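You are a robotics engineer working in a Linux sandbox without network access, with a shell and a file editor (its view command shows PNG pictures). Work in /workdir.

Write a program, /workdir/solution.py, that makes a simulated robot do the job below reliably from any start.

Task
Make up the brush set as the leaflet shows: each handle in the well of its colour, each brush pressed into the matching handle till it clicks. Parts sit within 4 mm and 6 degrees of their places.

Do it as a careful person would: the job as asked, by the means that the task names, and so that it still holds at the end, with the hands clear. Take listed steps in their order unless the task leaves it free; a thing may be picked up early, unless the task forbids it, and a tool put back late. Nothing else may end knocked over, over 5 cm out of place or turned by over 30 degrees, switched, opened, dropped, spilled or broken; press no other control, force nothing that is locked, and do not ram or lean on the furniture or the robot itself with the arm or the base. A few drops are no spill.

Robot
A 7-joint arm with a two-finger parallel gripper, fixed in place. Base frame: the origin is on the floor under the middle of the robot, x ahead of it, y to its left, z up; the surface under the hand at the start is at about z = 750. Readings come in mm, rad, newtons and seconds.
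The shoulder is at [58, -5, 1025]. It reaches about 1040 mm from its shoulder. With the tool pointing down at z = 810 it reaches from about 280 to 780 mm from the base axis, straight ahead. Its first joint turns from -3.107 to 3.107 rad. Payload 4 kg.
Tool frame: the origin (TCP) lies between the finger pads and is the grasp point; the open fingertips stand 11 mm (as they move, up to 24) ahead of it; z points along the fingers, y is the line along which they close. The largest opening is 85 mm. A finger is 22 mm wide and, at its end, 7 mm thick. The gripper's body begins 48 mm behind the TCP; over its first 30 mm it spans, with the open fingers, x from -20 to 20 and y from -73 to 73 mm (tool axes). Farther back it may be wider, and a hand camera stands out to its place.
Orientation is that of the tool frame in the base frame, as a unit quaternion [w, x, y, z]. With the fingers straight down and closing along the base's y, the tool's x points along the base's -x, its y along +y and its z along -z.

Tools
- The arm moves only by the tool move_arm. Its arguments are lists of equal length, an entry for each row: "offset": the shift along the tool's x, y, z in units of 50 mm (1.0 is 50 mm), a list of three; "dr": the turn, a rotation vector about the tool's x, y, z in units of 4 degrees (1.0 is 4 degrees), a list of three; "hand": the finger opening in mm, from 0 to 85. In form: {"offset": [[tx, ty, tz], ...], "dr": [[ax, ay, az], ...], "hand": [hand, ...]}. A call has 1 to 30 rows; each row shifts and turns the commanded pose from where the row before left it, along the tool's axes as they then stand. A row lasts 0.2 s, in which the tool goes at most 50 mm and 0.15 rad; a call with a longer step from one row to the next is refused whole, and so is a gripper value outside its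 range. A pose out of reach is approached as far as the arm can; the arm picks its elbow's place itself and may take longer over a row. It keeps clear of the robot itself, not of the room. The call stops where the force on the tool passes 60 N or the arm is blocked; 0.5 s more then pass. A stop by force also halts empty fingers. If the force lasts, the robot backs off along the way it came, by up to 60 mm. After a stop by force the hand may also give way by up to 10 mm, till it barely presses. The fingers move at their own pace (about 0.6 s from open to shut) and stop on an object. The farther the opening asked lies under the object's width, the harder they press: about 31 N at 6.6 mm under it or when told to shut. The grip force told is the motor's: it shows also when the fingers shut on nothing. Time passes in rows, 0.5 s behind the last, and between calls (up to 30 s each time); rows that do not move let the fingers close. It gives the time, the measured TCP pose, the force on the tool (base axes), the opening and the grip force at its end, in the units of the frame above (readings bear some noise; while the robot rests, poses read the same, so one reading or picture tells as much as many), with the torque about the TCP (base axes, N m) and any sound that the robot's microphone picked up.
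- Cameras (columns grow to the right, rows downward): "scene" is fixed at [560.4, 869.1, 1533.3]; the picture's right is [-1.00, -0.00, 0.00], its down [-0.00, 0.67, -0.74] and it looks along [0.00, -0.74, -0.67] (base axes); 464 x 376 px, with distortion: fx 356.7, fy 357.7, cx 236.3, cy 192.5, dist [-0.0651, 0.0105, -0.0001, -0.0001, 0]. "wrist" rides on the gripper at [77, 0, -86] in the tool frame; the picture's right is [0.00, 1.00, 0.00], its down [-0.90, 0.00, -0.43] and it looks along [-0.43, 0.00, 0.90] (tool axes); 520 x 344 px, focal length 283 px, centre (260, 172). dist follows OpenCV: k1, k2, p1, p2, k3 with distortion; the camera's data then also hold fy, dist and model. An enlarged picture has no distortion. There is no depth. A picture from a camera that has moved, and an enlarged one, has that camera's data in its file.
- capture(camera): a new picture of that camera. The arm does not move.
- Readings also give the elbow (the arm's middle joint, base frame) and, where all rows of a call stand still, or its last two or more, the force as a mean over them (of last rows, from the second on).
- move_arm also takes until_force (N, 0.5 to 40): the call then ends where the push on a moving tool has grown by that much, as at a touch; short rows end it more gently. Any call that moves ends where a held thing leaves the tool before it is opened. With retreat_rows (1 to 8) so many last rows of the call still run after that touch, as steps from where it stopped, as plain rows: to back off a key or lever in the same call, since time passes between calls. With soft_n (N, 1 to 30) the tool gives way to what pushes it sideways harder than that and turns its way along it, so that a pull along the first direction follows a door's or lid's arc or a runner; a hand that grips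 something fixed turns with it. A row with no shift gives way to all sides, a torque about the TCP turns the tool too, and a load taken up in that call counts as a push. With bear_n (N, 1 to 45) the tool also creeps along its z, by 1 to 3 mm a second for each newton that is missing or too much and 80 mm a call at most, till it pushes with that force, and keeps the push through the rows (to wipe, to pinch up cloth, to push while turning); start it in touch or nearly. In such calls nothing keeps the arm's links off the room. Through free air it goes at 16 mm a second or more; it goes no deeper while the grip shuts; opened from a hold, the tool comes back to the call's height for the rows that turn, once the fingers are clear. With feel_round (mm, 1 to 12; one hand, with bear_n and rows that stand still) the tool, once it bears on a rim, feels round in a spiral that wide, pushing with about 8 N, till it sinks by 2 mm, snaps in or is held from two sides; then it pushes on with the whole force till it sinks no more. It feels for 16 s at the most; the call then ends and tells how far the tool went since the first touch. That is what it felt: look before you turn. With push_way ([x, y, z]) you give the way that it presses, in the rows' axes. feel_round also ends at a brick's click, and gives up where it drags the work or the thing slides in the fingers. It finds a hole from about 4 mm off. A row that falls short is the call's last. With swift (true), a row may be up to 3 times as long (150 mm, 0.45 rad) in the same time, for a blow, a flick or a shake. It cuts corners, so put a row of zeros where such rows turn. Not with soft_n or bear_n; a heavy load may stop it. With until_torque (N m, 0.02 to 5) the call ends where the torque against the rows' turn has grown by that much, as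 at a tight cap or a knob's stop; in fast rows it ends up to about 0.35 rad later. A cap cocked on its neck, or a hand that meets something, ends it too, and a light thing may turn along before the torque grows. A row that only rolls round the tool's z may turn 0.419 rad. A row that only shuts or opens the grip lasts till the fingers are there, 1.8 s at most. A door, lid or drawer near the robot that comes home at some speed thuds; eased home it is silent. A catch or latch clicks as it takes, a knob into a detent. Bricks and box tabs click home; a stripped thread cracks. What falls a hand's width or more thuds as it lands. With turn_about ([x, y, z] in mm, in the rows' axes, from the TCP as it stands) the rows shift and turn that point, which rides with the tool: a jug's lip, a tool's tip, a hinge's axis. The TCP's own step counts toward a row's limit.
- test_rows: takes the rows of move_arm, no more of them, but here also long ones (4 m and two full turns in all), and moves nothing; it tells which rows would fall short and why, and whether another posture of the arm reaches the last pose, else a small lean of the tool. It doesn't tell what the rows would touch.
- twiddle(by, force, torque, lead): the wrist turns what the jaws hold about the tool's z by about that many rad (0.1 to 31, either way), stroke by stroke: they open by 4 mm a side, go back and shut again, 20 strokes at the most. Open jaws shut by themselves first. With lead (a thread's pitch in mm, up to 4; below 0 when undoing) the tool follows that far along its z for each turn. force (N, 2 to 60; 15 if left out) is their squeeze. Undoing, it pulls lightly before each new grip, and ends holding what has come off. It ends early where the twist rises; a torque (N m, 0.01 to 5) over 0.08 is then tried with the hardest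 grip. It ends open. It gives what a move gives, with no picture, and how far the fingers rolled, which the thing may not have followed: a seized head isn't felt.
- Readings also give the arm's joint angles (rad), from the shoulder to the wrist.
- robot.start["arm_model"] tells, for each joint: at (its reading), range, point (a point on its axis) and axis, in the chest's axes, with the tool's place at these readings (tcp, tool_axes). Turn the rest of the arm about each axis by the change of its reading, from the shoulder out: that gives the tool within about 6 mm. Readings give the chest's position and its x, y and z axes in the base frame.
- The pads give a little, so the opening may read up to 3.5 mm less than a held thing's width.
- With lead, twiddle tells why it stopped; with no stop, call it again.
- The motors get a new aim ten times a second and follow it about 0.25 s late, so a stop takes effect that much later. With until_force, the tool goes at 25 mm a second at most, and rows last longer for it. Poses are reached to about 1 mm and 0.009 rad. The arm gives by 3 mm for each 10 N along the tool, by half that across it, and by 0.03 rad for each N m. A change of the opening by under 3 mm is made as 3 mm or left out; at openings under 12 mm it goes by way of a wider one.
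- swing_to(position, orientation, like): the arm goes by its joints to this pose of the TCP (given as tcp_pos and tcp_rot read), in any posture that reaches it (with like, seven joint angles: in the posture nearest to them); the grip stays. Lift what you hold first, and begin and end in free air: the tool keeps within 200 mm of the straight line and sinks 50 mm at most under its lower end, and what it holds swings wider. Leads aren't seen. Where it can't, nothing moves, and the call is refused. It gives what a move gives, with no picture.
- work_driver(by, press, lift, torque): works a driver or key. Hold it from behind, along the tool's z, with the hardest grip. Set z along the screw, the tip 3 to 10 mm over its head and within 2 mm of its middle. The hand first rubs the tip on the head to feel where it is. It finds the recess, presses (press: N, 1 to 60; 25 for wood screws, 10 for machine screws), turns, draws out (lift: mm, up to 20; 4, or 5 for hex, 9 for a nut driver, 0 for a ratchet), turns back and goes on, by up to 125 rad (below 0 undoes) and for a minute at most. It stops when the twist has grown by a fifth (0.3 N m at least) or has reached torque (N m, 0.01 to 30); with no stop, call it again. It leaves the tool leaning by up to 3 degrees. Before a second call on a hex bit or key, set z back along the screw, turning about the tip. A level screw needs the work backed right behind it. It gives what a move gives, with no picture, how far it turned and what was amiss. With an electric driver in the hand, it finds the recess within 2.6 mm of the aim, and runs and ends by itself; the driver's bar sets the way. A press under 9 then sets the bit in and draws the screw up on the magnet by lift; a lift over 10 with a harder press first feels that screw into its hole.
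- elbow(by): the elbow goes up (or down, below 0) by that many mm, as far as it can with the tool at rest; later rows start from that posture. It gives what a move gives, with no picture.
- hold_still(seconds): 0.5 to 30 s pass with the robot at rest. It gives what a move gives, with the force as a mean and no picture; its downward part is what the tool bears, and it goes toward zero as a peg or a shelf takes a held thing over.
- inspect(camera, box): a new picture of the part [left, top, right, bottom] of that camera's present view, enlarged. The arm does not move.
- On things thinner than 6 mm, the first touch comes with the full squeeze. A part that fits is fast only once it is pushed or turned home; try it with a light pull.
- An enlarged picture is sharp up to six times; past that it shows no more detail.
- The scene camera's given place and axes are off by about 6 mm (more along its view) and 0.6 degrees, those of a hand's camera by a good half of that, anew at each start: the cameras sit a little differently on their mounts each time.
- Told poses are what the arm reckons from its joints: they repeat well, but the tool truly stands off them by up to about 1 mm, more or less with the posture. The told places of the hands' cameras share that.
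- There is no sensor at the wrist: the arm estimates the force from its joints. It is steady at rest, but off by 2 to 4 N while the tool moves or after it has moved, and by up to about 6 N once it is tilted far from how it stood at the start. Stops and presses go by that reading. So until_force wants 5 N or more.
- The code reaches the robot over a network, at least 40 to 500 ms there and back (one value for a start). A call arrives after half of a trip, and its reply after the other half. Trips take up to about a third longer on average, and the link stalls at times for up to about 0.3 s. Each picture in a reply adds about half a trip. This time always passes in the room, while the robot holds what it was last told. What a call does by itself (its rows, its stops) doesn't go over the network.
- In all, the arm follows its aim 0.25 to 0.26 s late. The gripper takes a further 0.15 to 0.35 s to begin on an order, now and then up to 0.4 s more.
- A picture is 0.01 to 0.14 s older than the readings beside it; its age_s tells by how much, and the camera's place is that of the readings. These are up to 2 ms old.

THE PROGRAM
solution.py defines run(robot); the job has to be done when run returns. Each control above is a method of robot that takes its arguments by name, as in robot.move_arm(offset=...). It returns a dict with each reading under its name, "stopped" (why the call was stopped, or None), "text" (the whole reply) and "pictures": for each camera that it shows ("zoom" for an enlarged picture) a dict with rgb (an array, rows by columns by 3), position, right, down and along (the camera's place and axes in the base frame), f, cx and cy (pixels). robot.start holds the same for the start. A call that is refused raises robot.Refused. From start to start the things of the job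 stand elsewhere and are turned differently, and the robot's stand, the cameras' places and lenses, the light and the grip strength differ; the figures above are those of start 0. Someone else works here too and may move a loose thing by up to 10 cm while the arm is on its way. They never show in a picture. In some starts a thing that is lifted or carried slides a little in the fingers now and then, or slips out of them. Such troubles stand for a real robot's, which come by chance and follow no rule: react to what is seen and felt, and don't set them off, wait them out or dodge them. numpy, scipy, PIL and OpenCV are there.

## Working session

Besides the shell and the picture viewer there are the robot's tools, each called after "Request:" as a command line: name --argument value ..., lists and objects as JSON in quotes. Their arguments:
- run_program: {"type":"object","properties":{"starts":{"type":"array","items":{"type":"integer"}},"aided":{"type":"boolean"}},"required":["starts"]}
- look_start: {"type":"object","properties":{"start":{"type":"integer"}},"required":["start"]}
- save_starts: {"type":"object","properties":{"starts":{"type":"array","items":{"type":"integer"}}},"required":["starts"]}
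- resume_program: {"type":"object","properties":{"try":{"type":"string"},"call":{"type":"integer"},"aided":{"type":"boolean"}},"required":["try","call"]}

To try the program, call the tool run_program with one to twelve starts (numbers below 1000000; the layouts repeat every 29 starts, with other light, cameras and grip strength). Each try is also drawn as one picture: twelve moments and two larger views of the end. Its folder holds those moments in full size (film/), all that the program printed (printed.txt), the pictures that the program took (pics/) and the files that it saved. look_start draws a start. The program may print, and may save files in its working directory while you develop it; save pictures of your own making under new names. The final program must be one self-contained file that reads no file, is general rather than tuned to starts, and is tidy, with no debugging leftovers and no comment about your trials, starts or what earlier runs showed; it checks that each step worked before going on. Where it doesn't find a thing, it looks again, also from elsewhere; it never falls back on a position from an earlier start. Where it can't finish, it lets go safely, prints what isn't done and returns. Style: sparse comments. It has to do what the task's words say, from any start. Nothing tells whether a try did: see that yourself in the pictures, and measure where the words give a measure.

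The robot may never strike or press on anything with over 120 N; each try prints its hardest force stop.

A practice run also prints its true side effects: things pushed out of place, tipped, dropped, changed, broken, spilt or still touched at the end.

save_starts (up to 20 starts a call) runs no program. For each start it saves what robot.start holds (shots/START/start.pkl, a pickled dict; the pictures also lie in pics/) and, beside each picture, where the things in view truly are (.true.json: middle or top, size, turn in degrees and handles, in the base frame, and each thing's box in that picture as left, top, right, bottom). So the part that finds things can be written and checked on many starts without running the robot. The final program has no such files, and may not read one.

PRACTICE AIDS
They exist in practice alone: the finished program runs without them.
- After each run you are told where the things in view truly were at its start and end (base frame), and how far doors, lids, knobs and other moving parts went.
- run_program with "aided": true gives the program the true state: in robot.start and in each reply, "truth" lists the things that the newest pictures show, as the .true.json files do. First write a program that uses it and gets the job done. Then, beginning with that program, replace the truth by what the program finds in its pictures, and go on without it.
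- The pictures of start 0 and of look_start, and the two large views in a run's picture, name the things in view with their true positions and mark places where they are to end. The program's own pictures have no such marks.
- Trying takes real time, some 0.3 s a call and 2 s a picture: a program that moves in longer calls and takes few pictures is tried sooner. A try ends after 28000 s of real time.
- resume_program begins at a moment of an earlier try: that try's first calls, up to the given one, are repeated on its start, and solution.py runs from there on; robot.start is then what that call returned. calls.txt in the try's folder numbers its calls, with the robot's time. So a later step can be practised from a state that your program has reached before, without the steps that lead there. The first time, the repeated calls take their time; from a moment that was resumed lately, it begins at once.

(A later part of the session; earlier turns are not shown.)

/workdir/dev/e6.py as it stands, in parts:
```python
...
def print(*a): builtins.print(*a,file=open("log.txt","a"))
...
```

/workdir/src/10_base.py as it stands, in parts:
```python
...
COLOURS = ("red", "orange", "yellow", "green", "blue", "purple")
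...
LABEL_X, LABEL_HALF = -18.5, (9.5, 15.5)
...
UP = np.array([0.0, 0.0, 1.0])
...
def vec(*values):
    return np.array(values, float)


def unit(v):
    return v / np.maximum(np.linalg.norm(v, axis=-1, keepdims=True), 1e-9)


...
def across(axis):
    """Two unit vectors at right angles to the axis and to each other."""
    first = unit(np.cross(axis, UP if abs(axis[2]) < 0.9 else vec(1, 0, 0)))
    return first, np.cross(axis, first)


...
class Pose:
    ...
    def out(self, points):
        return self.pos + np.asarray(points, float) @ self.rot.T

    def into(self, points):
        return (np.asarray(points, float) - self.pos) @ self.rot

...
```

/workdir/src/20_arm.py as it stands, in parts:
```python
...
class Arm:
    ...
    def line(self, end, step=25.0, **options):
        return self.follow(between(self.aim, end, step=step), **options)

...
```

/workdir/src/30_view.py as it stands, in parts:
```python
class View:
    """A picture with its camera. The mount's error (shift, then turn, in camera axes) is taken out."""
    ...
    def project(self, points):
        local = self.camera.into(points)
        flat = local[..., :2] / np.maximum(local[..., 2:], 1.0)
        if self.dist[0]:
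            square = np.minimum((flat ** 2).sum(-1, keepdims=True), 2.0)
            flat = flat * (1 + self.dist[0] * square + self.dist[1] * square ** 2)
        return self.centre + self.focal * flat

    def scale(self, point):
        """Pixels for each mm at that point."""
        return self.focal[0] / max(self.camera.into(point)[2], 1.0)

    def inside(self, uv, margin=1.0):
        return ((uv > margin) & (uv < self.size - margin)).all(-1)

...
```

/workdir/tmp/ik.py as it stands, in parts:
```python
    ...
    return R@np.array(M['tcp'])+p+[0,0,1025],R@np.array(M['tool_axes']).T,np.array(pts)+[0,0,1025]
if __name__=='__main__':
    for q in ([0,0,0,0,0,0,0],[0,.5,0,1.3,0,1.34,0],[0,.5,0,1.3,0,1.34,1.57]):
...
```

```bash
cd /workdir && cat src/30_view.py dev/e6.py dev/devio.py
```

```text
class View:
    """A picture with its camera. The mount's error (shift, then turn, in camera axes) is taken out."""

    def __init__(self, picture, mount=np.zeros(6), opening=None):
        self.rgb = picture["rgb"].astype(np.float32)
        self.told = Pose(np.array(picture["position"], float), Rotation.from_matrix(
            np.column_stack([picture["right"], picture["down"], picture["along"]])).as_matrix())
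        self.focal = vec(picture["f"], picture.get("fy", picture["f"]))
        self.centre = vec(picture["cx"], picture["cy"])
        self.dist = picture.get("dist", (0.0, 0.0))
        self.size = vec(*self.rgb.shape[1::-1])
        self.opening = opening
        self.remount(mount)

    def remount(self, mount):
        self.camera = Pose(self.told.out(mount[:3]), self.told.rot @ turn(mount[3:]))

    def project(self, points):
        local = self.camera.into(points)
        flat = local[..., :2] / np.maximum(local[..., 2:], 1.0)
        if self.dist[0]:
            square = np.minimum((flat ** 2).sum(-1, keepdims=True), 2.0)
            flat = flat * (1 + self.dist[0] * square + self.dist[1] * square ** 2)
        return self.centre + self.focal * flat

    def scale(self, point):
        """Pixels for each mm at that point."""
        return self.focal[0] / max(self.camera.into(point)[2], 1.0)

    def inside(self, uv, margin=1.0):
        return ((uv > margin) & (uv < self.size - margin)).all(-1)

    def sample(self, uv, image=None):
        grid = (uv - 0.5).astype(np.float32)
        grid = grid if grid.ndim == 3 else grid[None]
        values = cv2.remap(self.rgb if image is None else image, grid, None, cv2.INTER_LINEAR)
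        return values if uv.ndim == 3 else values[0]

    def strips(self, uv, normals, reach, image=None):
        """The picture along short lines through the points, from inside to outside."""
        steps = np.arange(-np.ceil(reach), np.ceil(reach) + 0.1, 0.5)
        return steps, self.sample(uv[:, None] + normals[:, None] * steps[:, None], image)


def peaks(steps, response):
    """Place and height of each row's maximum, finer than the steps."""
    index = np.clip(response.argmax(1), 1, len(steps) - 2)
    before, top, after = (response[np.arange(len(index)), index + k] for k in (-1, 0, 1))
    fine = np.clip((before - after) / np.minimum(2 * (before - 2 * top + after), -1e-9), -1, 1)
    return steps[index] + fine * (steps[1] - steps[0]), top


def slope(values, sigma=2.0):
    return ndimage.gaussian_filter1d(values, sigma, axis=1, order=1, mode="nearest")


def stand_pattern(cell):
    x, y = np.meshgrid(np.arange(-33, 33.1, cell), np.arange(-141, 141.1, cell), indexing="ij")
    pattern = np.ones(x.shape + (3,), np.float32)
    for colour, paint in enumerate(PAINT):
        pattern[(abs(x - LABEL_X) < LABEL_HALF[0]) & (abs(y - well_y(colour)) < LABEL_HALF[1])] = paint
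        pattern[np.hypot(x - WELL_X, y - well_y(colour)) < WELL_R] = 0.25
    return cv2.GaussianBlur(pattern, (0, 0), 2.0 / cell)


def match_stand(view, centre, yaws, radius, cell):
    """Best match of the stand's top near the centre: score and kit frame."""
    pattern = stand_pattern(cell)
    xs, ys = (np.arange(-(radius // cell) - n // 2, radius // cell + n // 2 + 1) * cell for n in pattern.shape[:2])
    grid = np.stack(np.meshgrid(xs, ys, [STAND_TOP], indexing="ij"), -1)[:, :, 0]
    best = (-1.0, None)
    for yaw in yaws:
        frame = Pose(centre, turn(UP * yaw))
        flat = view.sample(view.project(frame.out(grid)))
        ripple = 3.0 * (np.indices(flat.shape).sum(0) % 2).astype(np.float32)
        _, score, _, (col, row) = cv2.minMaxLoc(cv2.matchTemplate(flat + ripple, pattern, cv2.TM_CCOEFF_NORMED))
        if score > best[0]:
            middle = vec(xs[row + pattern.shape[0] // 2], ys[col + pattern.shape[1] // 2], 0)
            best = (score, Pose(frame.out(middle), frame.rot))
    return best


def find_stand(view):
    score, kit = match_stand(view, vec(0, 0, TABLE_Z), np.radians(np.arange(0, 360, 5)), 1000, 5.5)
    return match_stand(view, kit.pos, kit.yaw + np.radians(np.arange(-5, 5.1, 1)), 20, 1.5)


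def stand_marks(wells=range(6), labels=range(6)):
    """Points on the edges of wells and labels with their outward directions, in the kit frame."""
    angles = np.arange(32) * np.pi / 16
    ring = np.column_stack([np.cos(angles), np.sin(angles), 0 * angles])
    points = [vec(WELL_X, well_y(c), STAND_TOP) + WELL_R * ring for c in wells]
    normals = [ring] * len(points)
    for colour in labels:
        for axis, spread in ((0, np.linspace(-10, 10, 7)), (1, np.linspace(-4, 4, 5))):
            for side in (-1, 1):
                normal = side * np.eye(3)[axis]
                middle = vec(LABEL_X, well_y(colour), STAND_TOP) + normal * LABEL_HALF[axis]
                points.append(middle + spread[:, None] * np.eye(3)[1 - axis])
                normals.append(np.tile(normal, (len(spread), 1)))
    return np.vstack(points), np.vstack(normals)


def image_normals(view, points, outward, tangents):
    uv = view.project(points)
    along = unit(view.project(points + 0.2 * tangents) - uv)
    normals = along[:, ::-1] * [1, -1]
    return uv, normals * np.sign(((view.project(points + 0.2 * outward) - uv) * normals).sum(1))[:, None]


def mark_edges(view, kit, marks, reach):
    """Where the marks' edges show: kit points, their picture places and picture normals."""
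    points, outward = kit.out(marks[0]), marks[1] @ kit.rot.T
    uv, normals = image_normals(view, points, outward, np.cross(outward, UP))
    pixels = max(3.0, reach * view.scale(kit.out(STAND_TOP * UP)))
    steps, strip = view.strips(uv, normals, pixels)
    offset, strength = peaks(steps, slope(strip.min(2)))
    good = view.inside(uv, pixels + 1) & (abs(offset) < pixels - 1)
    if good.any():
        good &= strength > max(2.0, 0.3 * np.percentile(strength[good], 75))
    return marks[0][good], (uv + normals * offset[:, None])[good], normals[good]


def calibrate(views, kit):
    """Fits the hand camera's mount and the kit frame to views of the stand; also gives the misfit in pixels."""
    marks = stand_marks()
    sigma = vec(4, 4, 6, 0.008, 0.008, 0.008, 50, 50, 3, 0.2)

    def frame(values):
        return Pose(vec(kit.pos[0], kit.pos[1], TABLE_Z) + values[6:9], turn(UP * (kit.yaw + values[9])))

    def errors(values):
        for view, _ in found:
            view.remount(values[:6])
        return np.concatenate([((view.project(frame(values).out(points)) - uv) * normals).sum(1)
                               for view, (points, uv, normals) in found] + [3 * values / sigma])

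    matches = [(view, match_stand(view, kit.pos, [kit.yaw], 25, 1.0)) for view in views]
    found = [(view, mark_edges(view, near, marks, 3.5)) for view, (score, near) in matches if score > 0.45]
    if len(found) < 3:
        raise Trouble("the stand shows in too few pictures")
    values = np.zeros(10)
    for _ in range(3):
        values = least_squares(errors, values, loss="soft_l1", f_scale=0.5, x_scale=sigma).x
        misfit = np.median(abs(errors(values)))
        found = [(view, mark_edges(view, frame(values), marks, 3.0)) for view, _ in found]
    return values[:6], frame(values), misfit


import pickle,json,builtins
def print(*a): builtins.print(*a,file=open("log.txt","a"))
class Job:
    def __init__(self, robot):
        self.robot = robot
        self.arm = Arm(robot)
        self.mount = np.zeros(6)
        camera = View(robot.start["pictures"]["wrist"]).camera
        self.eye = Pose(self.arm.pose.into(camera.pos), self.arm.pose.rot.T @ camera.rot)
        self.log=[]
    def look(self,tag):
        p=self.robot.capture(camera="wrist")["pictures"]["wrist"]
        self.keep(tag,p)
        return View(p, self.mount, self.arm.opening)
    def keep(self,tag,p):
        self.log.append(dict(tag=tag,pic=p,opening=self.arm.opening,tcp=self.arm.pose.pos,rot=self.arm.pose.rot,q=self.arm.joints))
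    def zoom(self,view,point,width,tag):
        half=np.clip(width*view.scale(point)/2,view.size[0]/12,view.size[0]/2)*view.size/view.size[0]
        mid=np.clip(view.project(point),half,view.size-half)
        p=self.robot.inspect(camera="wrist",box=[int(round(x)) for x in (*(mid-half),*(mid+half))])["pictures"]["zoom"]
        self.keep(tag,p)
    def facing(self, target, rot, distance, dip=0.0):
        ray = rot @ self.eye.rot @ vec(0, np.sin(dip), np.cos(dip))
        return Pose(target - distance * ray - rot @ self.eye.pos, rot)
    def windings(self, start, end):
        def roll(pose): return lean_and_yaw(pose.rot)[1] - heading(pose.pos - self.arm.shoulder) + np.pi
        now = self.arm.joints[6] + wrap(roll(start) - self.arm.joints[6])
        after = now + wrap(lean_and_yaw(end.rot)[1]-lean_and_yaw(start.rot)[1]) - wrap(heading(end.pos - self.arm.shoulder)-heading(start.pos - self.arm.shoulder))
        other = -int(np.sign(after))
        return [0] if abs(after) < 2.4 else [0, other] if abs(after) < np.pi + 0.5 else [other, 0]
    def travel(self, goal, height=930):
        arm=self.arm
        h=max(height,min(goal.pos[2],arm.aim.pos[2]))
        a=arm.aim.at_height(max(h,arm.aim.pos[2])); b=goal.at_height(max(h,goal.pos[2]))
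        for w in self.windings(a,b):
            path=between(arm.aim,a)+between(a,b,w)+between(b,goal)
            if arm.can_follow(path):
                ok=arm.follow(path); print('travel',goal.pos.round(),w,arm.joints,(arm.pose.pos-goal.pos).round(1),rotvec(arm.pose.rot@goal.rot.T).round(3),arm.stopped); return ok
        print('NO WAY',goal.pos.round(),arm.slack(goal.pos,goal.rot)); return False
    def leaning(self, bearing, lean, yaw):
        return aimed(bearing, lean) @ turn(-UP * yaw)
def run(robot):
    j=Job(robot); arm=j.arm
    score,kit=find_stand(View(robot.start['pictures']['scene']))
    b=heading(kit.out(vec(-100,0,0))[:2]-arm.shoulder[:2])
    home=Pose(vec(*(arm.shoulder[:2]+400*vec(np.cos(b),np.sin(b))),1080),aimed(b-1.0,0))
    print('swing',arm.swing(home,[float(b),0.2,0,1.5,0,1.4,np.pi-1.0]),arm.joints)
    views=[]
    for lean,yaw in ((35,-170),(25,-105),(25,-50),(32,-5),(8,-5)):
        rot=j.leaning(kit.yaw,np.radians(lean),np.radians(yaw))
        if j.travel(j.facing(kit.out(vec(0,0,STAND_TOP)),rot,280,-0.12)): views.append(j.look('cal'))
    j.mount,kit,mis=calibrate(views,kit)
    print('CAL',j.mount[:3].round(2),np.degrees(j.mount[3:]).round(2),kit.pos.round(2),np.degrees(kit.yaw).round(2),mis)
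    for x,ys in ((-130,(300,100,-100,-300)),(-260,(-340,-120,100,320)),(-390,(280,0,-280))):
        for y in ys:
            p=kit.out(vec(x,y,240)); bb=heading(p-arm.shoulder)
            for lean in np.radians(range(0,40,5)):
                rot=j.leaning(bb,lean,kit.yaw-bb-0.1) 
                if arm.slack(p,rot)>30: break
            if j.travel(Pose(p,rot)): j.look('sur')
    T={t['name']:t for t in robot.capture(camera='scene')['truth']}
    T.update({t['name']:t for t in robot.start['truth'] if t['name'] not in T})
    names=[n for n in T if 'brush handle' in n or 'tube brush' in n]
    names.sort(key=lambda n:kit.into(T[n]['centre'])[1])
    for n in names:
        c=np.array(T[n]['centre']); bb=heading(c-arm.shoulder)
        if np.random.rand()<0.35 and T[n]['tilt']==0: continue
        for az,lean in ((bb-0.2,0.45),(bb-1.2,0.2)):
            for extra in (0,0.15,0.3,0.45):
                rot=turn(extra*vec(np.sin(bb),-np.cos(bb),0))@aimed(az,lean)
                goal=j.facing(c,rot,250)
                if goal.pos[2]<925: goal=goal.at_height(925)
                if arm.slack(goal.pos,rot)>25: break
            if j.travel(goal):
                v=j.look('near '+n); j.zoom(v,c,140 if 'handle' in n else 220,'zoom '+n)
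    T2={t['name']:t for t in robot.capture(camera='scene')['truth']}
    pickle.dump(dict(log=j.log,mount=j.mount,kit=(kit.pos,kit.rot),T0=robot.start['truth'],T=T,T2=T2),open('data.pkl','wb'))
import json,glob,cv2,numpy as np,pickle,os
def load_pic(f):
    p=json.load(open(f[:-4]+'.json')); p={k:(np.array(v,float) if isinstance(v,list) else v) for k,v in p.items()}
    p['rgb']=cv2.imread(f)[...,::-1].copy(); return p
def start(s): return pickle.load(open(f'/workdir/shots/{s}/start.pkl','rb'))
def truth(s):
    T={}
    for c in('scene','wrist'):
        for t in json.load(open(f'/workdir/shots/{s%29}/pics/000_{c}.true.json'))['things']: T[t['name']]=t
    return T
def true_kit(s):
    t=truth(s)['red tube brush']['centre']
    if s%29 in (6,25): return np.array([280,-730.]),-90
    return np.array([t[0]+65,t[1]+218.]),0
```

```bash
cd /workdir && python3 -c "
import pickle
d=pickle.load(open('runs/011_start14/data.pkl','rb'))
print(d.keys()); print([l['tag'] for l in d['log']])
for k,t in d['T'].items(): print(k,{a:b for a,b in t.items() if a!='name'})
print(d['mount'],d['kit'])
"; cat runs/011_start14/log.txt | cut -c1-200 | head -30; cat tmp/tile.py; ls runs
```

```text
dict_keys(['log', 'mount', 'kit', 'T0', 'T', 'T2'])
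['cal', 'cal', 'cal', 'cal', 'cal', 'sur', 'sur', 'sur', 'sur', 'sur', 'sur', 'sur', 'sur', 'sur', 'sur', 'sur', 'near purple tube brush', 'zoom purple tube brush', 'near purple tube brush', 'zoom purple tube brush', 'near red tube brush', 'zoom red tube brush', 'near red tube brush', 'zoom red tube brush', 'near blue tube brush', 'zoom blue tube brush', 'near blue tube brush', 'zoom blue tube brush', 'near green brush handle', 'zoom green brush handle', 'near green brush handle', 'zoom green brush handle', 'near blue brush handle', 'zoom blue brush handle', 'near blue brush handle', 'zoom blue brush handle', 'near purple brush handle', 'zoom purple brush handle', 'near purple brush handle', 'zoom purple brush handle', 'near yellow brush handle', 'zoom yellow brush handle', 'near yellow brush handle', 'zoom yellow brush handle']
red brush handle {'centre': [659.0, 262.0, 797.0], 'size': [18.0, 18.0, 70.0], 'yaw': 36.0, 'tilt': 0, 'foot_top_z': [762.0, 832.0]}
orange brush handle {'centre': [471.0, 279.0, 797.0], 'size': [18.0, 18.0, 70.0], 'yaw': -78.0, 'tilt': 0, 'foot_top_z': [762.0, 832.0]}
yellow brush handle {'centre': [555.0, 439.0, 782.0], 'size': [18.0, 18.0, 70.0], 'yaw': 177.0, 'tilt': 47, 'foot_top_z': [751.0, 813.0]}
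green brush handle {'centre': [629.0, 215.0, 797.0], 'size': [18.0, 18.0, 70.0], 'yaw': 35.0, 'tilt': 0, 'foot_top_z': [762.0, 832.0]}
blue brush handle {'centre': [714.0, 272.0, 797.0], 'size': [18.0, 18.0, 70.0], 'yaw': -26.0, 'tilt': 0, 'foot_top_z': [762.0, 832.0]}
purple brush handle {'centre': [502.0, 425.0, 785.0], 'size': [18.0, 18.0, 70.0], 'yaw': 94.0, 'tilt': 0, 'foot_top_z': [750.0, 820.0]}
red tube brush {'centre': [665.0, -138.0, 824.0], 'size': [12.0, 12.0, 121.0], 'yaw': 0.0, 'tilt': 0, 'foot_top_z': [764.0, 885.0]}
orange tube brush {'centre': [535.0, -202.0, 824.0], 'size': [16.0, 16.0, 121.0], 'yaw': 0.0, 'tilt': 0, 'foot_top_z': [764.0, 885.0]}
yellow tube brush {'centre': [600.0, -138.0, 824.0], 'size': [20.0, 20.0, 121.0], 'yaw': 0.0, 'tilt': 0, 'foot_top_z': [764.0, 885.0]}
green tube brush {'centre': [665.0, -202.0, 824.0], 'size': [25.0, 25.0, 121.0], 'yaw': 0.0, 'tilt': 0, 'foot_top_z': [764.0, 885.0]}
blue tube brush {'centre': [635.0, -31.0, 777.0], 'size': [30.0, 30.0, 121.0], 'yaw': 76.0, 'tilt': 90, 'foot_top_z': [761.0, 793.0]}
purple tube brush {'centre': [507.0, -259.0, 778.0], 'size': [36.0, 36.0, 121.0], 'yaw': -29.0, 'tilt': 102, 'foot_top_z': [743.0, 814.0]}
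[-2.40416283e+00 -4.10887049e+00 -5.00602363e+00  3.86421849e-04
 -1.81580052e-03 -1.14231991e-03] (array([729.00702669,  80.17626127, 749.37110689]), array([[ 0.99999748, -0.00224293,  0.        ],
       [ 0.00224293,  0.99999748,  0.        ],
       [ 0.        ,  0.        ,  1.        ]]))
swing True [ 0.122  0.209 -0.04   1.511  0.005  1.424  2.145]
travel [631.  94. 948.] 0 [ 0.529  0.428  0.4    1.888 -0.138  0.258  0.07 ] [ 0.2 -0.5  0.2] [0.003 0.003 0.003] 
travel [651. 103. 958.] 0 [0.236 0.496 0.019 1.595 0.157 0.634 0.965] [-0.4 -0.7 -0.9] [-0.002  0.003  0.   ] 
travel [642. 101. 954.] 0 [ 0.065  0.496 -0.237  1.632  0.387  0.632  1.737] [0.7 0.  0.2] [-0.001 -0.002  0.003] 
travel [619.  93. 940.] 0 [ 0.049  0.433 -0.258  1.871  0.717  0.387  2.176] [-0.4  0.1 -0.1] [-0.001 -0.003  0.   ] 
travel [688.  92. 970.] 0 [-0.047  0.787 -0.466  1.009  0.38   1.283  2.677] [ 0.4 -0.1 -0.2] [ 0.001 -0.001  0.   ] 
CAL [-2.4  -4.11 -5.01] [ 0.02 -0.1  -0.07] [729.01  80.18 749.37] 0.13 0.2508800818784903
travel [598. 380. 989.] 0 [ 0.464  0.89  -0.464  0.724  0.368  1.492  2.279] [ 0.3 -0.7 -0.6] [ 0.002 -0.002  0.002] 
travel [599. 180. 989.] 0 [ 0.082  0.716 -0.506  1.08   0.328  1.417  2.52 ] [ 0.6 -1.3  0.4] [-0.    -0.004  0.006] 
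travel [599. -20. 989.] 0 [-0.312  0.648 -0.525  1.21   0.316  1.36   2.862] [0.2 0.  0.1] [-0.    -0.002  0.006] 
travel [ 600. -220.  989.] 0 [-0.75   0.86  -0.927  0.995  0.651  1.543  3.065] [ 0.4 -0.8 -0.3] [-0.    -0.002  0.006] 
travel [ 470. -260.  989.] 0 [-1.182  0.737 -1.168  1.415  0.677  1.421  3.065] [-0.1 -1.  -0.3] [-0.002 -0.004  0.006] 
travel [469. -40. 989.] 0 [-0.881  0.604 -1.257  1.667  0.593  1.312  2.567] [ 0.4 -0.4 -0.4] [-0.002 -0.002  0.006] 
travel [469. 180. 989.] 0 [-0.258  0.623 -1.124  1.553  0.576  1.33   2.117] [ 0.4 -0.8 -0.3] [-0.    -0.004  0.006] 
travel [468. 400. 989.] 0 [ 0.377  0.843 -0.965  1.059  0.661  1.527  1.869] [-1.  -0.8 -0.8] [-0.002  0.     0.004] 
travel [338. 359. 989.] 0 [ 0.274  0.621 -1.077  1.525  0.557  1.33   1.641] [-0.1 -0.3 -0.5] [-0.002  0.     0.004] 
travel [339.  79. 989.] 0 [-0.96   0.379 -1.571  2.002  0.412  1.171  2.269] [-0.2 -0.  -0.7] [0.    0.    0.004] 
travel [ 340. -201.  989.] -1 [-0.972  0.18  -0.41   1.873  0.082  1.108 -2.707] [ 1.2  0.3 -0.2] [-0.002  0.004  0.004] 
travel [ 440. -201.  925.] 0 [ 0.372  0.284  0.935  2.211 -0.407  0.337 -3.005] [ 0.6 -0.7  0. ] [-0.002  0.001 -0.001] 
travel [ 515. -202.  925.] 1 [-0.508  0.565 -0.333  1.553  0.433  1.075  1.442] [ 1.4  0.2 -0.3] [-0.003  0.002  0.004] 
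travel [ 584. -102.  937.] 0 [-0.553  0.468 -0.602  1.843  0.782  0.604  2.194] [ 0.7  0.  -0.4] [-0.002  0.001  0.002] 
travel [656. -81. 955.] 0 [-0.213  0.773 -0.386  1.073  0.478  1.342  1.552] [ 0.5 -0.2 -0.8] [-0.002  0.002  0.006] 
travel [549. -10. 925.] 0 [-0.41   0.396 -0.614  2.004  0.84   0.518  2.101] [-0.5 -0.6  0. ] [-0.001 -0.001  0.007] 
travel [617.  23. 925.] 0 [-0.082  0.7   -0.419  1.328  0.501  1.189  1.454] [-0.5 -0.  -0.5] [0.003 0.003 0.001] 
travel [542. 200. 925.] 0 [-0.033  0.489 -0.702  1.904  0.92   0.604  2.053] [-0.9 -0.1 -0.8] [-0.001 -0.002 -0.   ] 
travel [590. 258. 928.] 0 [ 0.312  0.785 -0.497  1.18   0.571  1.279  1.454] [-0.6 -0.1 -0.8] [-0.001  0.001  0.001] 
travel [628. 255. 925.] 0 [ 0.051  0.693 -0.714  1.566  0.913  0.757  2.19 ] [-0.7 -1.  -0.6] [ 0.001 -0.002  0.003] 
travel [674. 313. 928.] 0 [ 0.442  1.063 -0.487  0.578  0.623  1.545  1.642] [-1.  -0.6 -1.6] [-0.005  0.     0.006] 
travel [428. 378. 925.] 0 [ 0.319  0.532 -0.799  1.883  0.99   0.667  2.   ] [-1.7 -0.2 -1.6] [-0.006  0.001  0.001] 
travel [450. 449. 925.] 0 [ 0.688  0.82  -0.579  1.157  0.641  1.311  1.414] [-0.3 -0.5 -1.6] [-0.006 -0.002 -0.002] 
import sys,cv2,numpy as np
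out=sys.argv[1]; nc=int(sys.argv[2]); sc=float(sys.argv[3])
ims=[cv2.imread(f) for f in sys.argv[4:]]
ims=[cv2.resize(i,None,fx=sc,fy=sc,interpolation=cv2.INTER_CUBIC if sc>1 else cv2.INTER_AREA) for i in ims]
H=max(i.shape[0] for i in ims);W=max(i.shape[1] for i in ims)
nr=-(-len(ims)//nc); m=np.zeros((nr*H,nc*W,3),np.uint8)
for k,i in enumerate(ims):
    m[k//nc*H:k//nc*H+i.shape[0],k%nc*W:k%nc*W+i.shape[1]]=i
    cv2.putText(m,sys.argv[4+k].split('/')[-1][:-4],(k%nc*W+3,k//nc*H+14),0,0.5,(0,255,255),1)
cv2.imwrite(out,m)
002_start1
004_start0
005_start0
006_start0
007_start0
008_start0
009_start18
010_start13
010_start16
011_start12
011_start14
011_start19
011_start2
011_start20
011_start21
011_start26
011_start28
011_start6
011_start7
```

```bash
cd /workdir && cat > dev/dump.py <<'E'
import pickle,sys,cv2,numpy as np,glob
def load(s):
    return pickle.load(open(glob.glob(f'/workdir/runs/01[01]_start{s}/data.pkl')[0],'rb'))
def montage(ims,nc,out,sc=1.0,labels=None):
    ims=[cv2.resize(np.clip(i,0,255).astype(np.uint8),None,fx=sc,fy=sc,interpolation=cv2.INTER_AREA if sc<1 else cv2.INTER_CUBIC) for i in ims]
    H=max(i.shape[0] for i in ims);W=max(i.shape[1] for i in ims)
    nr=-(-len(ims)//nc); m=np.zeros((nr*H,nc*W,3),np.uint8)
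    for k,i in enumerate(ims):
        if i.ndim==2: i=np.dstack([i]*3)
        m[k//nc*H:k//nc*H+i.shape[0],k%nc*W:k%nc*W+i.shape[1]]=i[...,::-1]
        if labels: cv2.putText(m,str(labels[k]),(k%nc*W+3,k//nc*H+14),0,0.45,(0,255,255),1)
    cv2.imwrite(out,m)
if __name__=='__main__':
    d=load(int(sys.argv[1])); L=[l for l in d['log'] if l['tag'].startswith(sys.argv[2])]
    montage([l['pic']['rgb'] for l in L],int(sys.argv[3]),'/workdir/tmp/m.png',float(sys.argv[4]),[l['tag'] for l in L])
E
python3 dev/dump.py 14 sur 3 1.0
```

```text
(no output)
```

View /workdir/tmp/m.png

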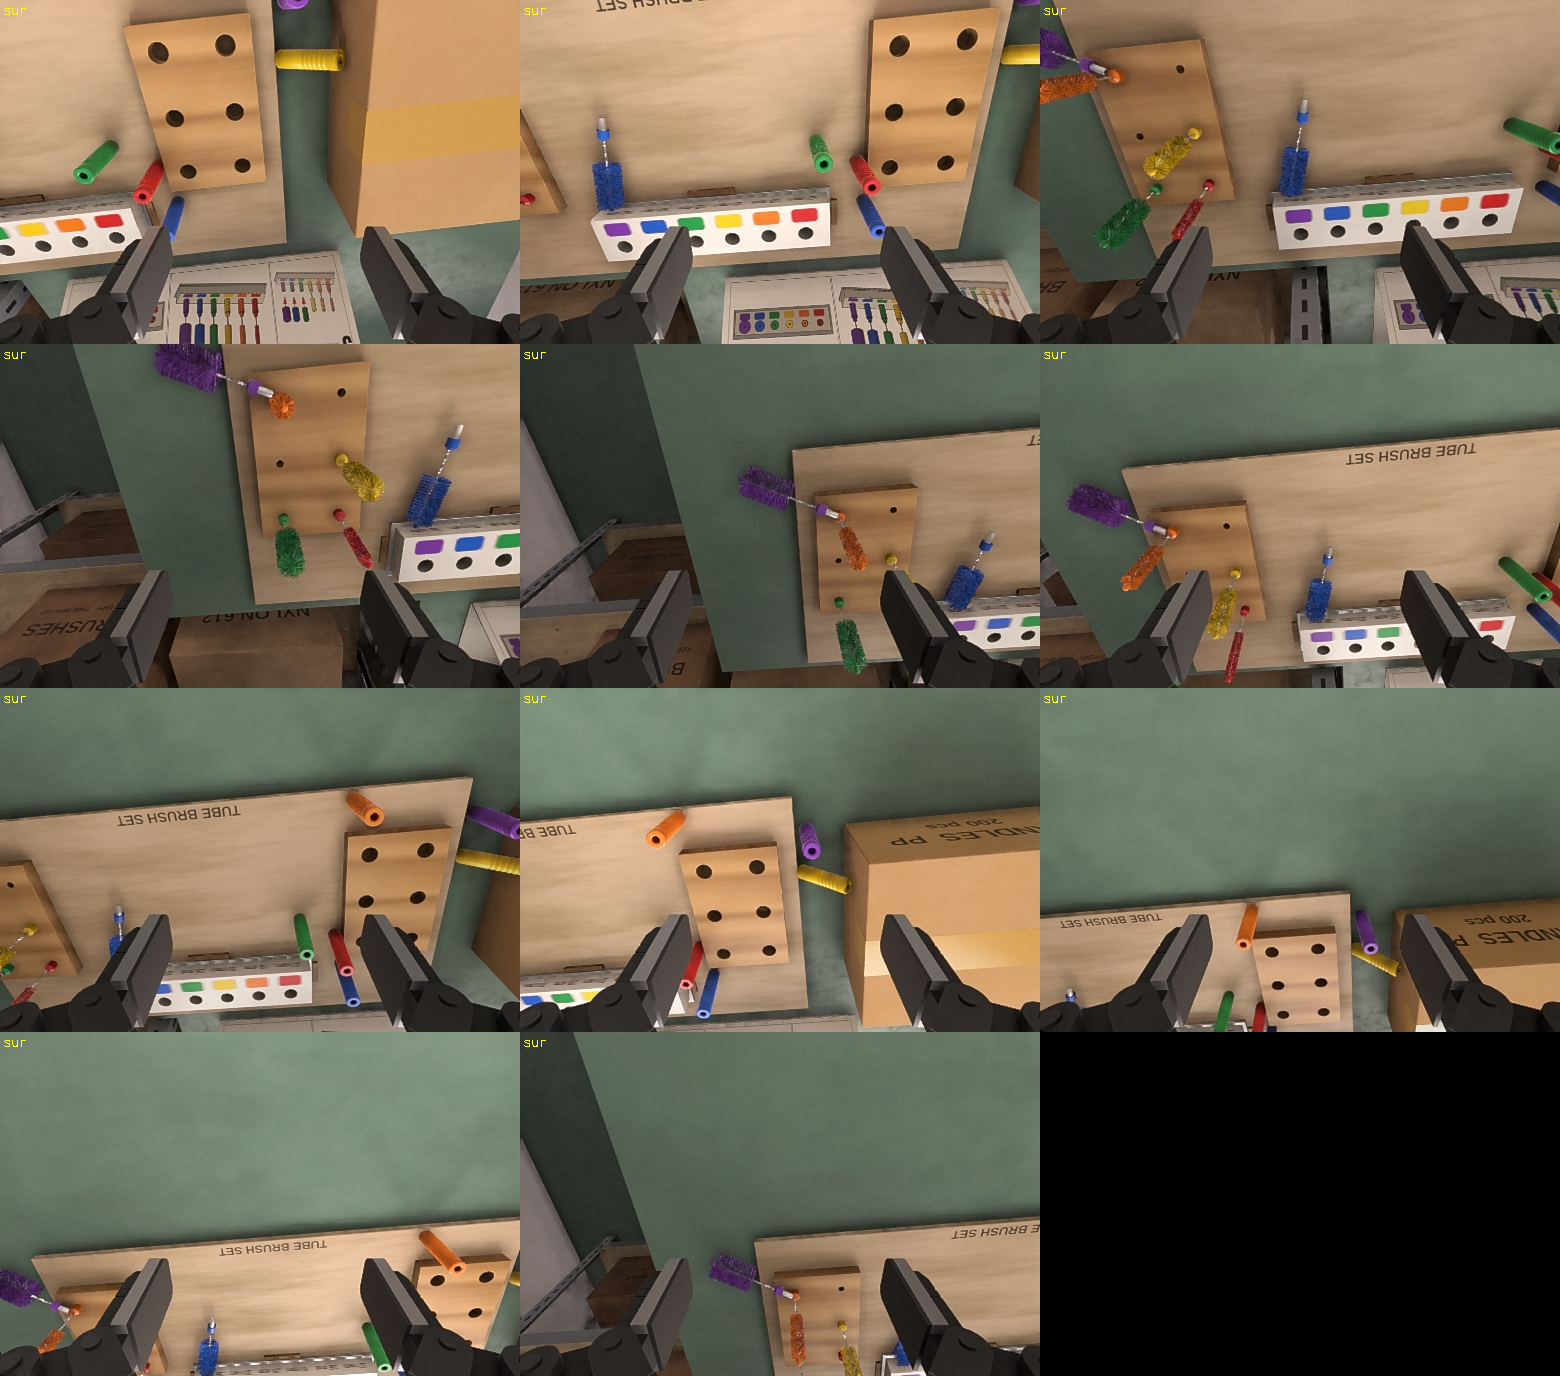

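```bash
cd /workdir && python3 -c "
import sys; sys.path.insert(0,'dev')
from dump import *
ims=[];lab=[]
for s in (16,13,19,28,20,6,7,26,12,2,21):
    d=load(s); L=[l for l in d['log'] if l['tag']=='sur']
    for i in (2,7): ims.append(L[i]['pic']['rgb']); lab.append(s)
montage(ims,4,'tmp/m.png',0.8,lab)
"
```

```text
(no output)
```

View /workdir/tmp/m.png

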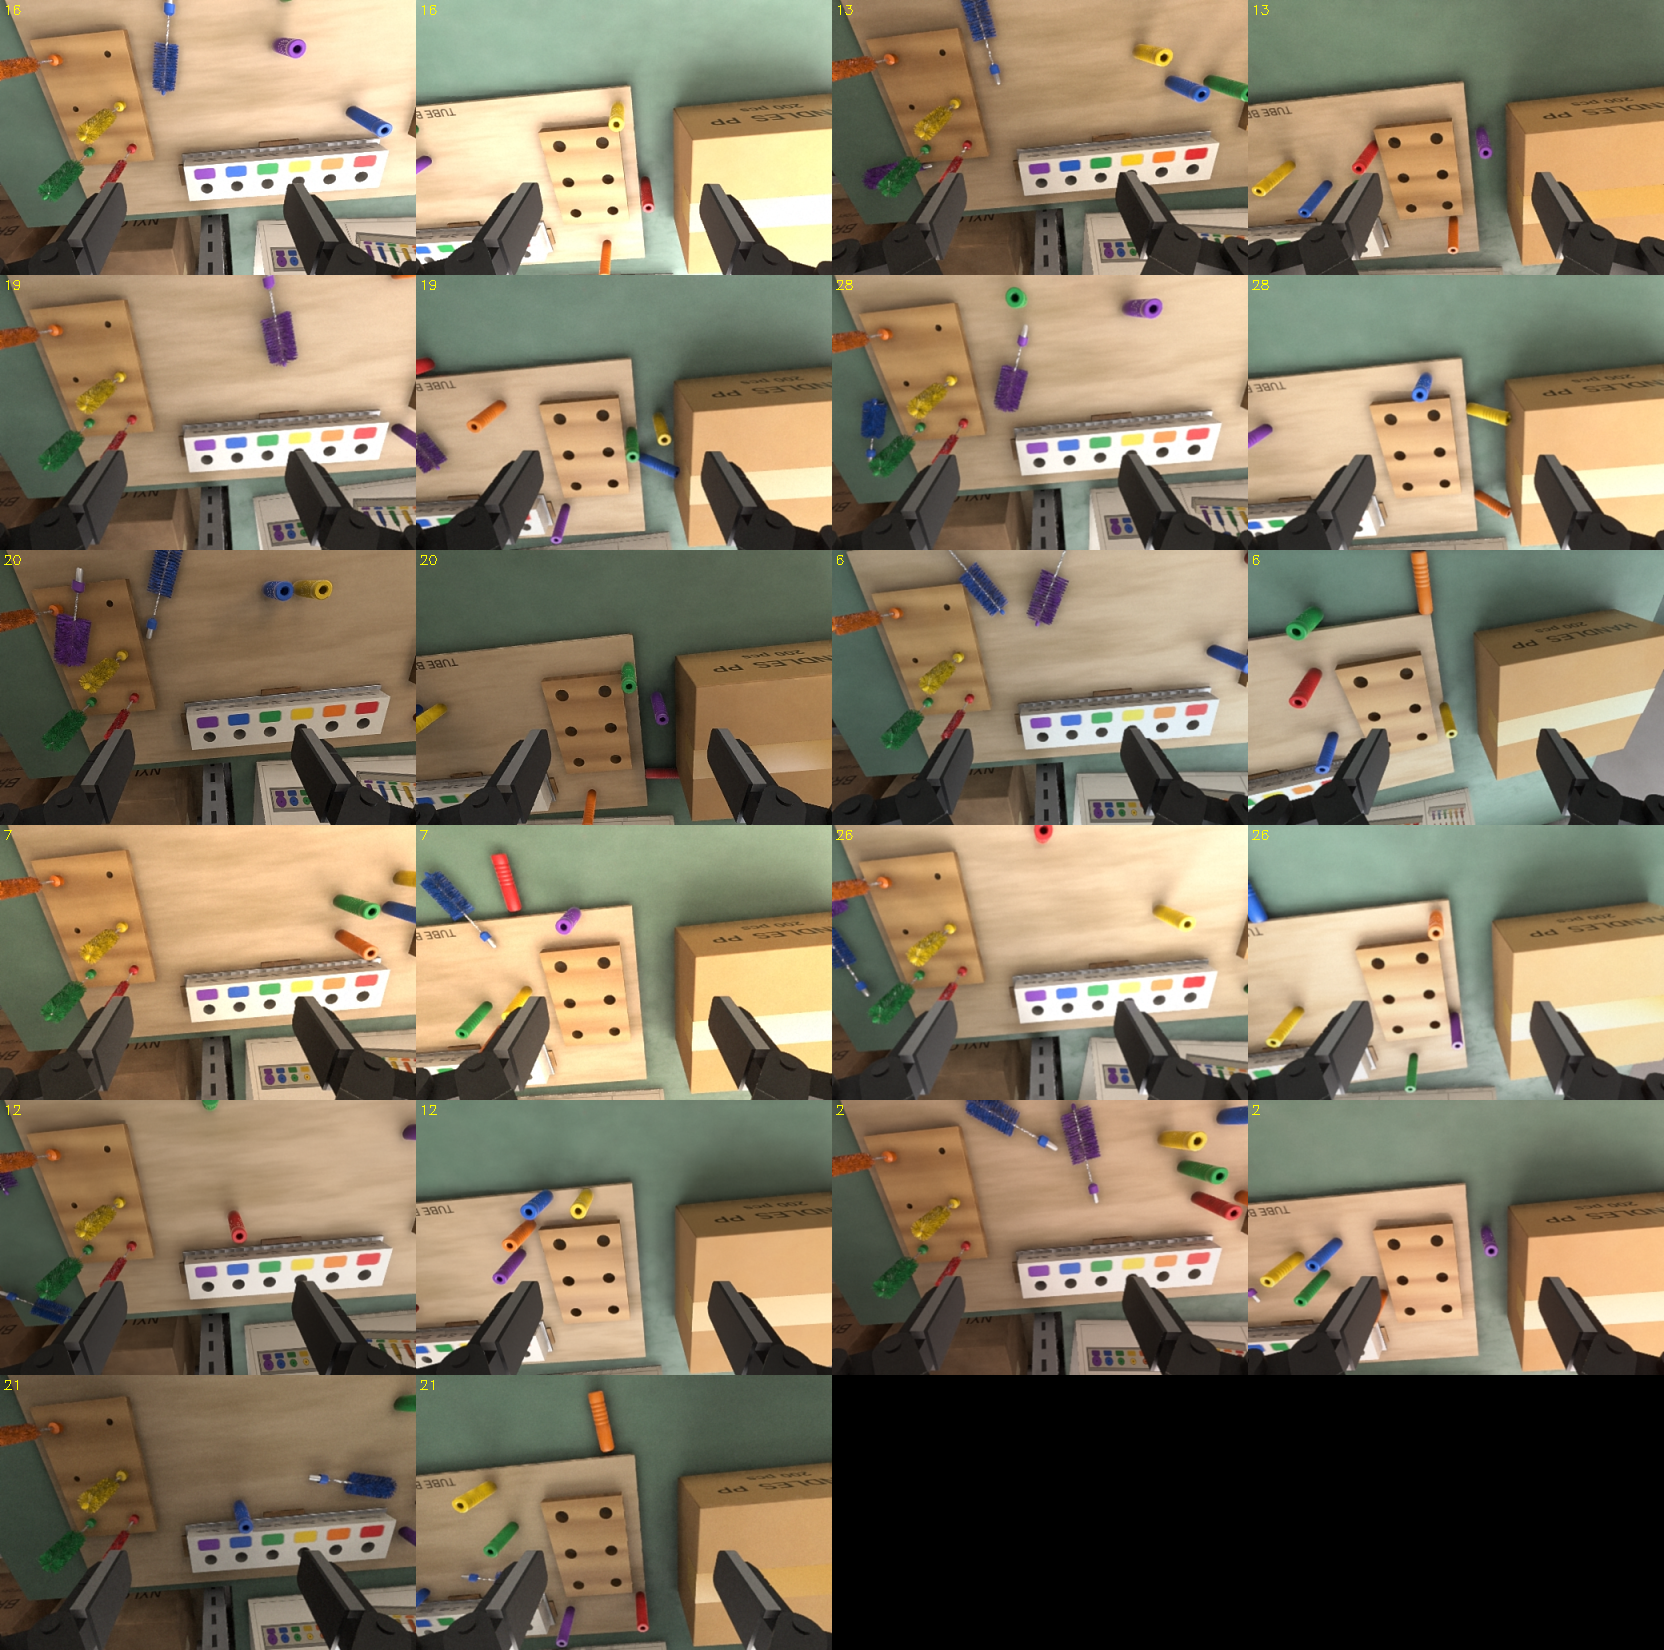

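```bash
cd /workdir && python3 -c "
import sys; sys.path.insert(0,'dev')
from dump import *
ims=[];lab=[]
for s in (16,20,28,7):
    d=load(s); L=[l for l in d['log'] if l['tag'].startswith('zoom')]
    for l in L[::3][:6]: ims.append(l['pic']['rgb']); lab.append(str(s)+l['tag'][4:])
montage(ims,4,'tmp/m.png',0.8,lab)
"
```

```text
(no output)
```

View /workdir/tmp/m.png

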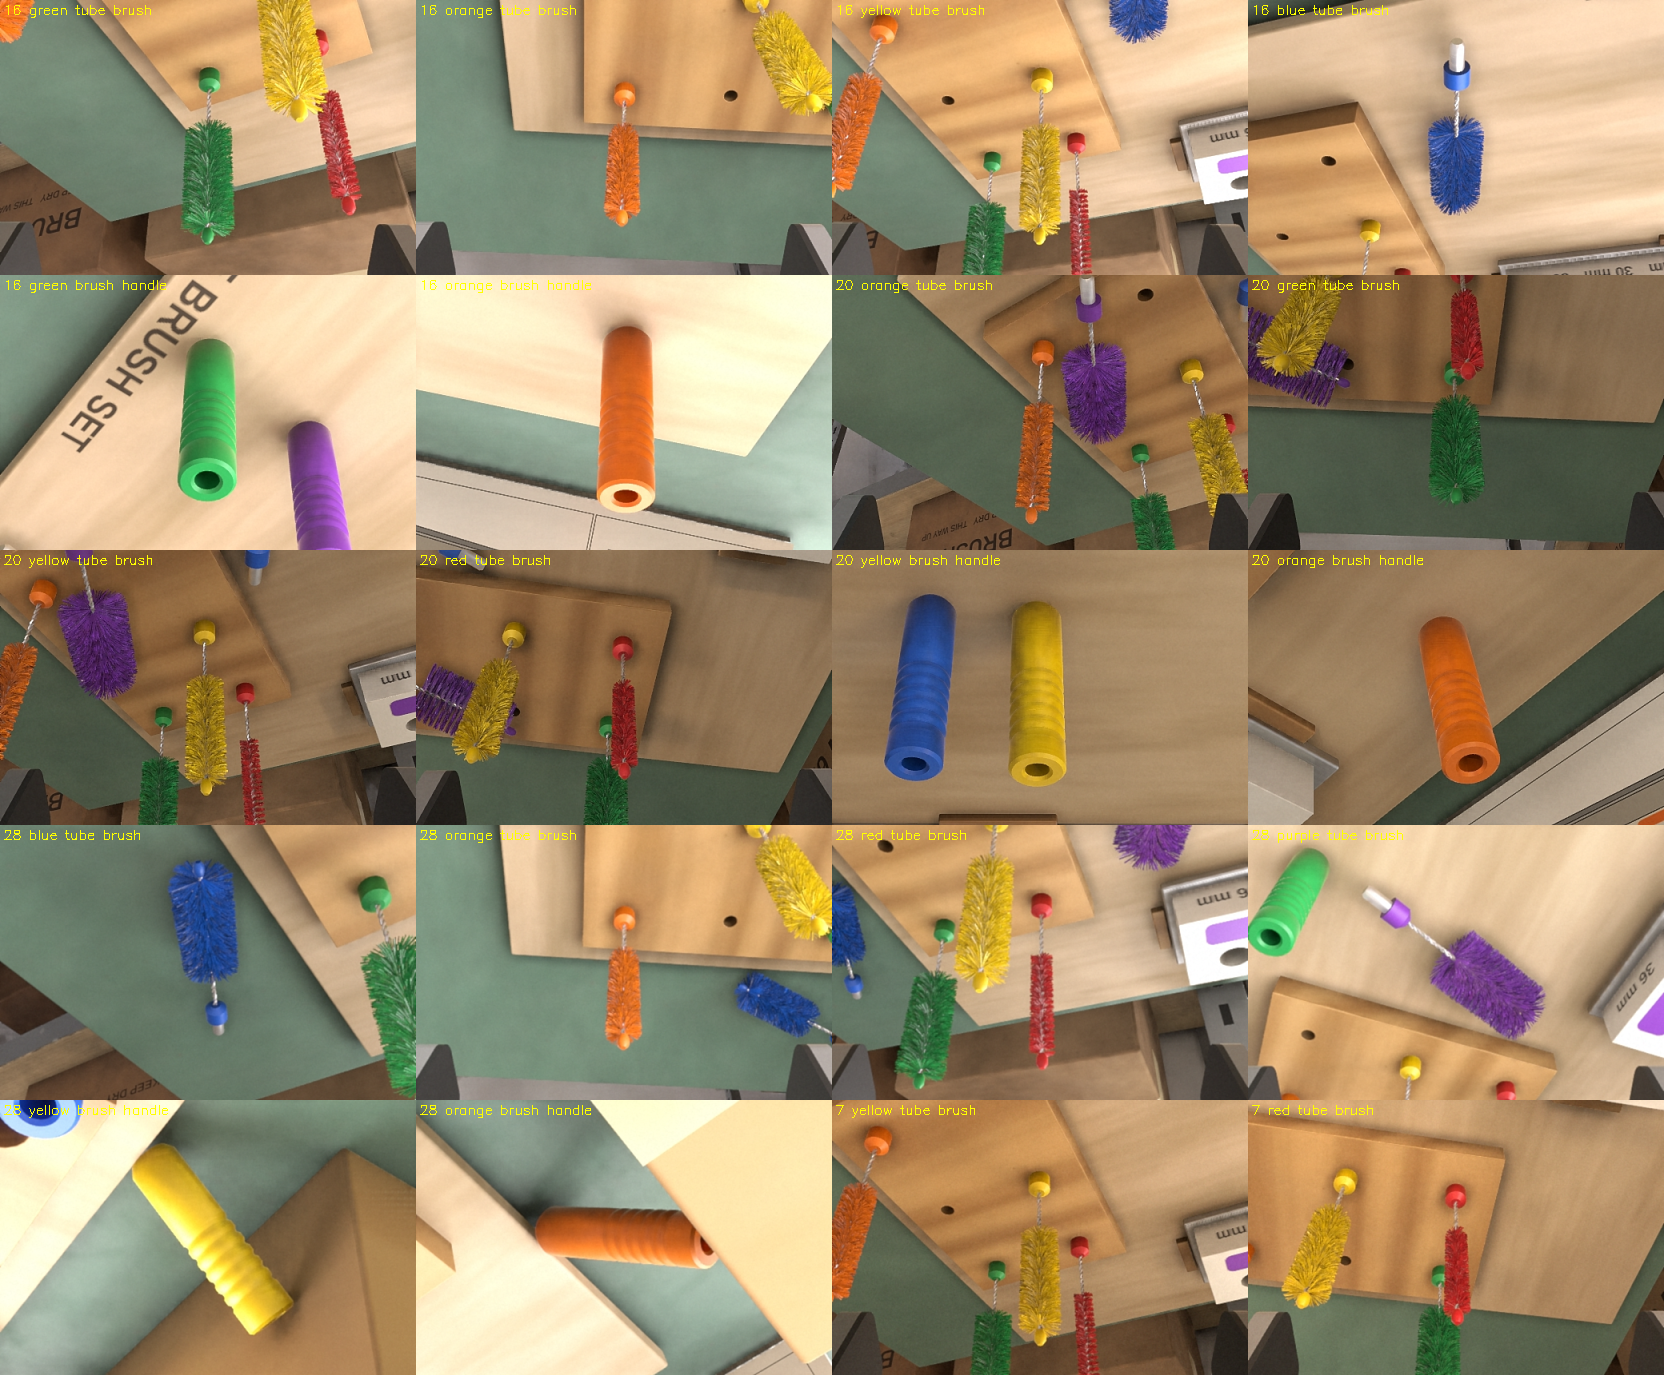

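```bash
cd /workdir && cat > dev/env.py <<'E'
import sys,glob,pickle,time
sys.path.insert(0,'/workdir/dev')
for _f in sorted(glob.glob('/workdir/src/[0-9]*.py')): exec(compile(open(_f).read(),_f,'exec'))
from dump import load,montage
SETS=(16,13,14,19,28,20,6,7,26,12,2,21)
def views_of(d,tag): return [View(l['pic'],d['mount'],l['opening']) for l in d['log'] if l['tag'].startswith(tag)]
E
cat > tmp/col.py <<'E'
exec(open('/workdir/dev/env.py').read())
def cyl(view,a,b,r):
    u,v=across(unit(b-a)); an=np.arange(24)*np.pi/12; ring=np.outer(np.cos(an),u)+np.outer(np.sin(an),v)
    P=np.vstack([a+r*ring,b+r*ring]); 
    m=np.zeros(view.rgb.shape[:2],np.uint8)
    if view.camera.into(P)[:,2].min()<20: return m>0
    cv2.fillConvexPoly(m,cv2.convexHull((view.project(P)-.5).round().astype(np.int32)),1); return m>0
X=[];Y=[];S=[]
for s in SETS:
    d=load(s); kit=Pose(*d['kit'])
    for v in views_of(d,'sur')+views_of(d,'near')[::2]:
        img=cv2.GaussianBlur(v.rgb,(0,0),0.8)
        near=np.zeros(img.shape[:2],int); ms=[]
        for n,t in d['T'].items():
            c=np.array(t['centre'],float); k=COLOURS.index(n.split()[0]); h=t['size'][2]/2; r=t['size'][0]/2
            if t['tilt']==0:
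                near+=cyl(v,c-(h+6)*UP,c+(h+6)*UP,r+6)
                ms.append((k+(6 if 'tube' in n else 0),cyl(v,c-(h-3 if h<40 else 2)*UP,c+(h-(3 if h<40 else 9))*UP,r-3)))
            else:
                m=np.zeros(near.shape,np.uint8); uv=v.project(c)
                if v.inside(uv,-300): cv2.circle(m,tuple(int(x) for x in uv),int((h+20)*v.scale(c)*1.3),1,-1)
                near+=m
        near+=cyl(v,kit.out(vec(LABEL_X,-140,44)),kit.out(vec(LABEL_X,140,44)),18)
        near+=cyl(v,kit.out(vec(230,-200,100)),kit.out(vec(230,400,100)),130)
        ok=np.ones(near.shape,bool); ok[215:]=False
        for k,m in ms:
            p=img[m&(near==1)&ok]; X.append(p); Y.append(np.full(len(p),k)); S.append(np.full(len(p),s))
        p=img[(near==0)&ok][::7]; X.append(p); Y.append(np.full(len(p),-1)); S.append(np.full(len(p),s))
X=np.vstack(X);Y=np.concatenate(Y);S=np.concatenate(S); np.savez('tmp/col.npz',X=X,Y=Y,S=S); print(len(X),np.bincount(Y+1))
E
python3 tmp/col.py; python3 -c "import matplotlib; print(matplotlib.__version__)"; python3 -c "import sklearn"
```

```text
Traceback (most recent call last):
  File "/workdir/tmp/col.py", line 15, in <module>
    c=np.array(t['centre'],float); k=COLOURS.index(n.split()[0]); h=t['size'][2]/2; r=t['size'][0]/2
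                                     ~~~~~~~~~~~~~^^^^^^^^^^^^^^
ValueError: tuple.index(x): x not in tuple
Traceback (most recent call last):
  File "<string>", line 1, in <module>
    import matplotlib; print(matplotlib.__version__)
    ^^^^^^^^^^^^^^^^^
ModuleNotFoundError: No module named 'matplotlib'
Traceback (most recent call last):
  File "<string>", line 1, in <module>
    import sklearn
ModuleNotFoundError: No module named 'sklearn'
```

```bash
cd /workdir && python3 -c "
import sys; sys.path.insert(0,'dev')
from dump import *
for s in (16,13,20,6):
  d=load(s); print(s,[ (k,t['centre'],t['size']) for k,t in d['T'].items() if k.split()[0] not in ('red','orange','yellow','green','blue','purple')], len(d['T']))
"
sed -i "s/for n,t in d\['T'\].items():/for n,t in [(n,t) for n,t in d['T'].items() if n.split()[0] in COLOURS]:/" tmp/col.py; python3 tmp/col.py
cat > tmp/colplot.py <<'E'
import numpy as np,cv2
d=np.load('tmp/col.npz');X,Y,S=d['X'],d['Y'],d['S']
hsv=cv2.cvtColor((X/255).astype(np.float32)[None],cv2.COLOR_RGB2HSV)[0]
H=(hsv[:,0]+40)%360; Sa=hsv[:,1]; V=hsv[:,2]
ims=[]
for sel in ((V<0.12),(V>=0.12)&(V<0.95),(V>=0.95)):
    im=np.zeros((200,720,3))
    for m,ch in ((Y==-1,0),((Y>=0)&(Y<6),1),(Y>=6,2)):
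        h=np.histogram2d(1-Sa[m&sel],H[m&sel],bins=(200,720),range=((0,1),(0,360)))[0]
        im[...,ch]=np.clip(np.log1p(h)/6,0,1)*255
    im=cv2.resize(im.astype(np.uint8),None,fx=2,fy=2,interpolation=cv2.INTER_NEAREST)
    for h in range(-40,320,20): cv2.line(im,((h+40)*4,385),((h+40)*4,400),(255,255,255)); cv2.putText(im,str(h),((h+40)*4+2,395),0,0.35,(255,255,255))
    for s in range(0,10): cv2.line(im,(0,s*40),(1440,s*40),(60,60,60)); cv2.putText(im,str(round(1-s/10,1)),(0,s*40+10),0,0.35,(255,255,255))
    ims.append(im)
cv2.imwrite('tmp/m.png',np.vstack(ims))
E
python3 tmp/colplot.py
```

```text
16 [('brush set kit board', [635.0, 130.0, 764.0], [660.0, 350.0, 28.0]), ('white brush stand', [730.0, 130.0, 778.0], [300.0, 80.0, 32.0])] 14
13 [('brush set kit board', [685.0, 130.0, 764.0], [660.0, 350.0, 28.0]), ('white brush stand', [780.0, 130.0, 778.0], [300.0, 80.0, 32.0])] 14
20 [('brush set kit board', [635.0, 80.0, 764.0], [660.0, 350.0, 28.0])] 13
6 [] 12
3051989 [2703496   45978   30790   34111   35130   40889   38318   13916   47457
   39625   22279]
```

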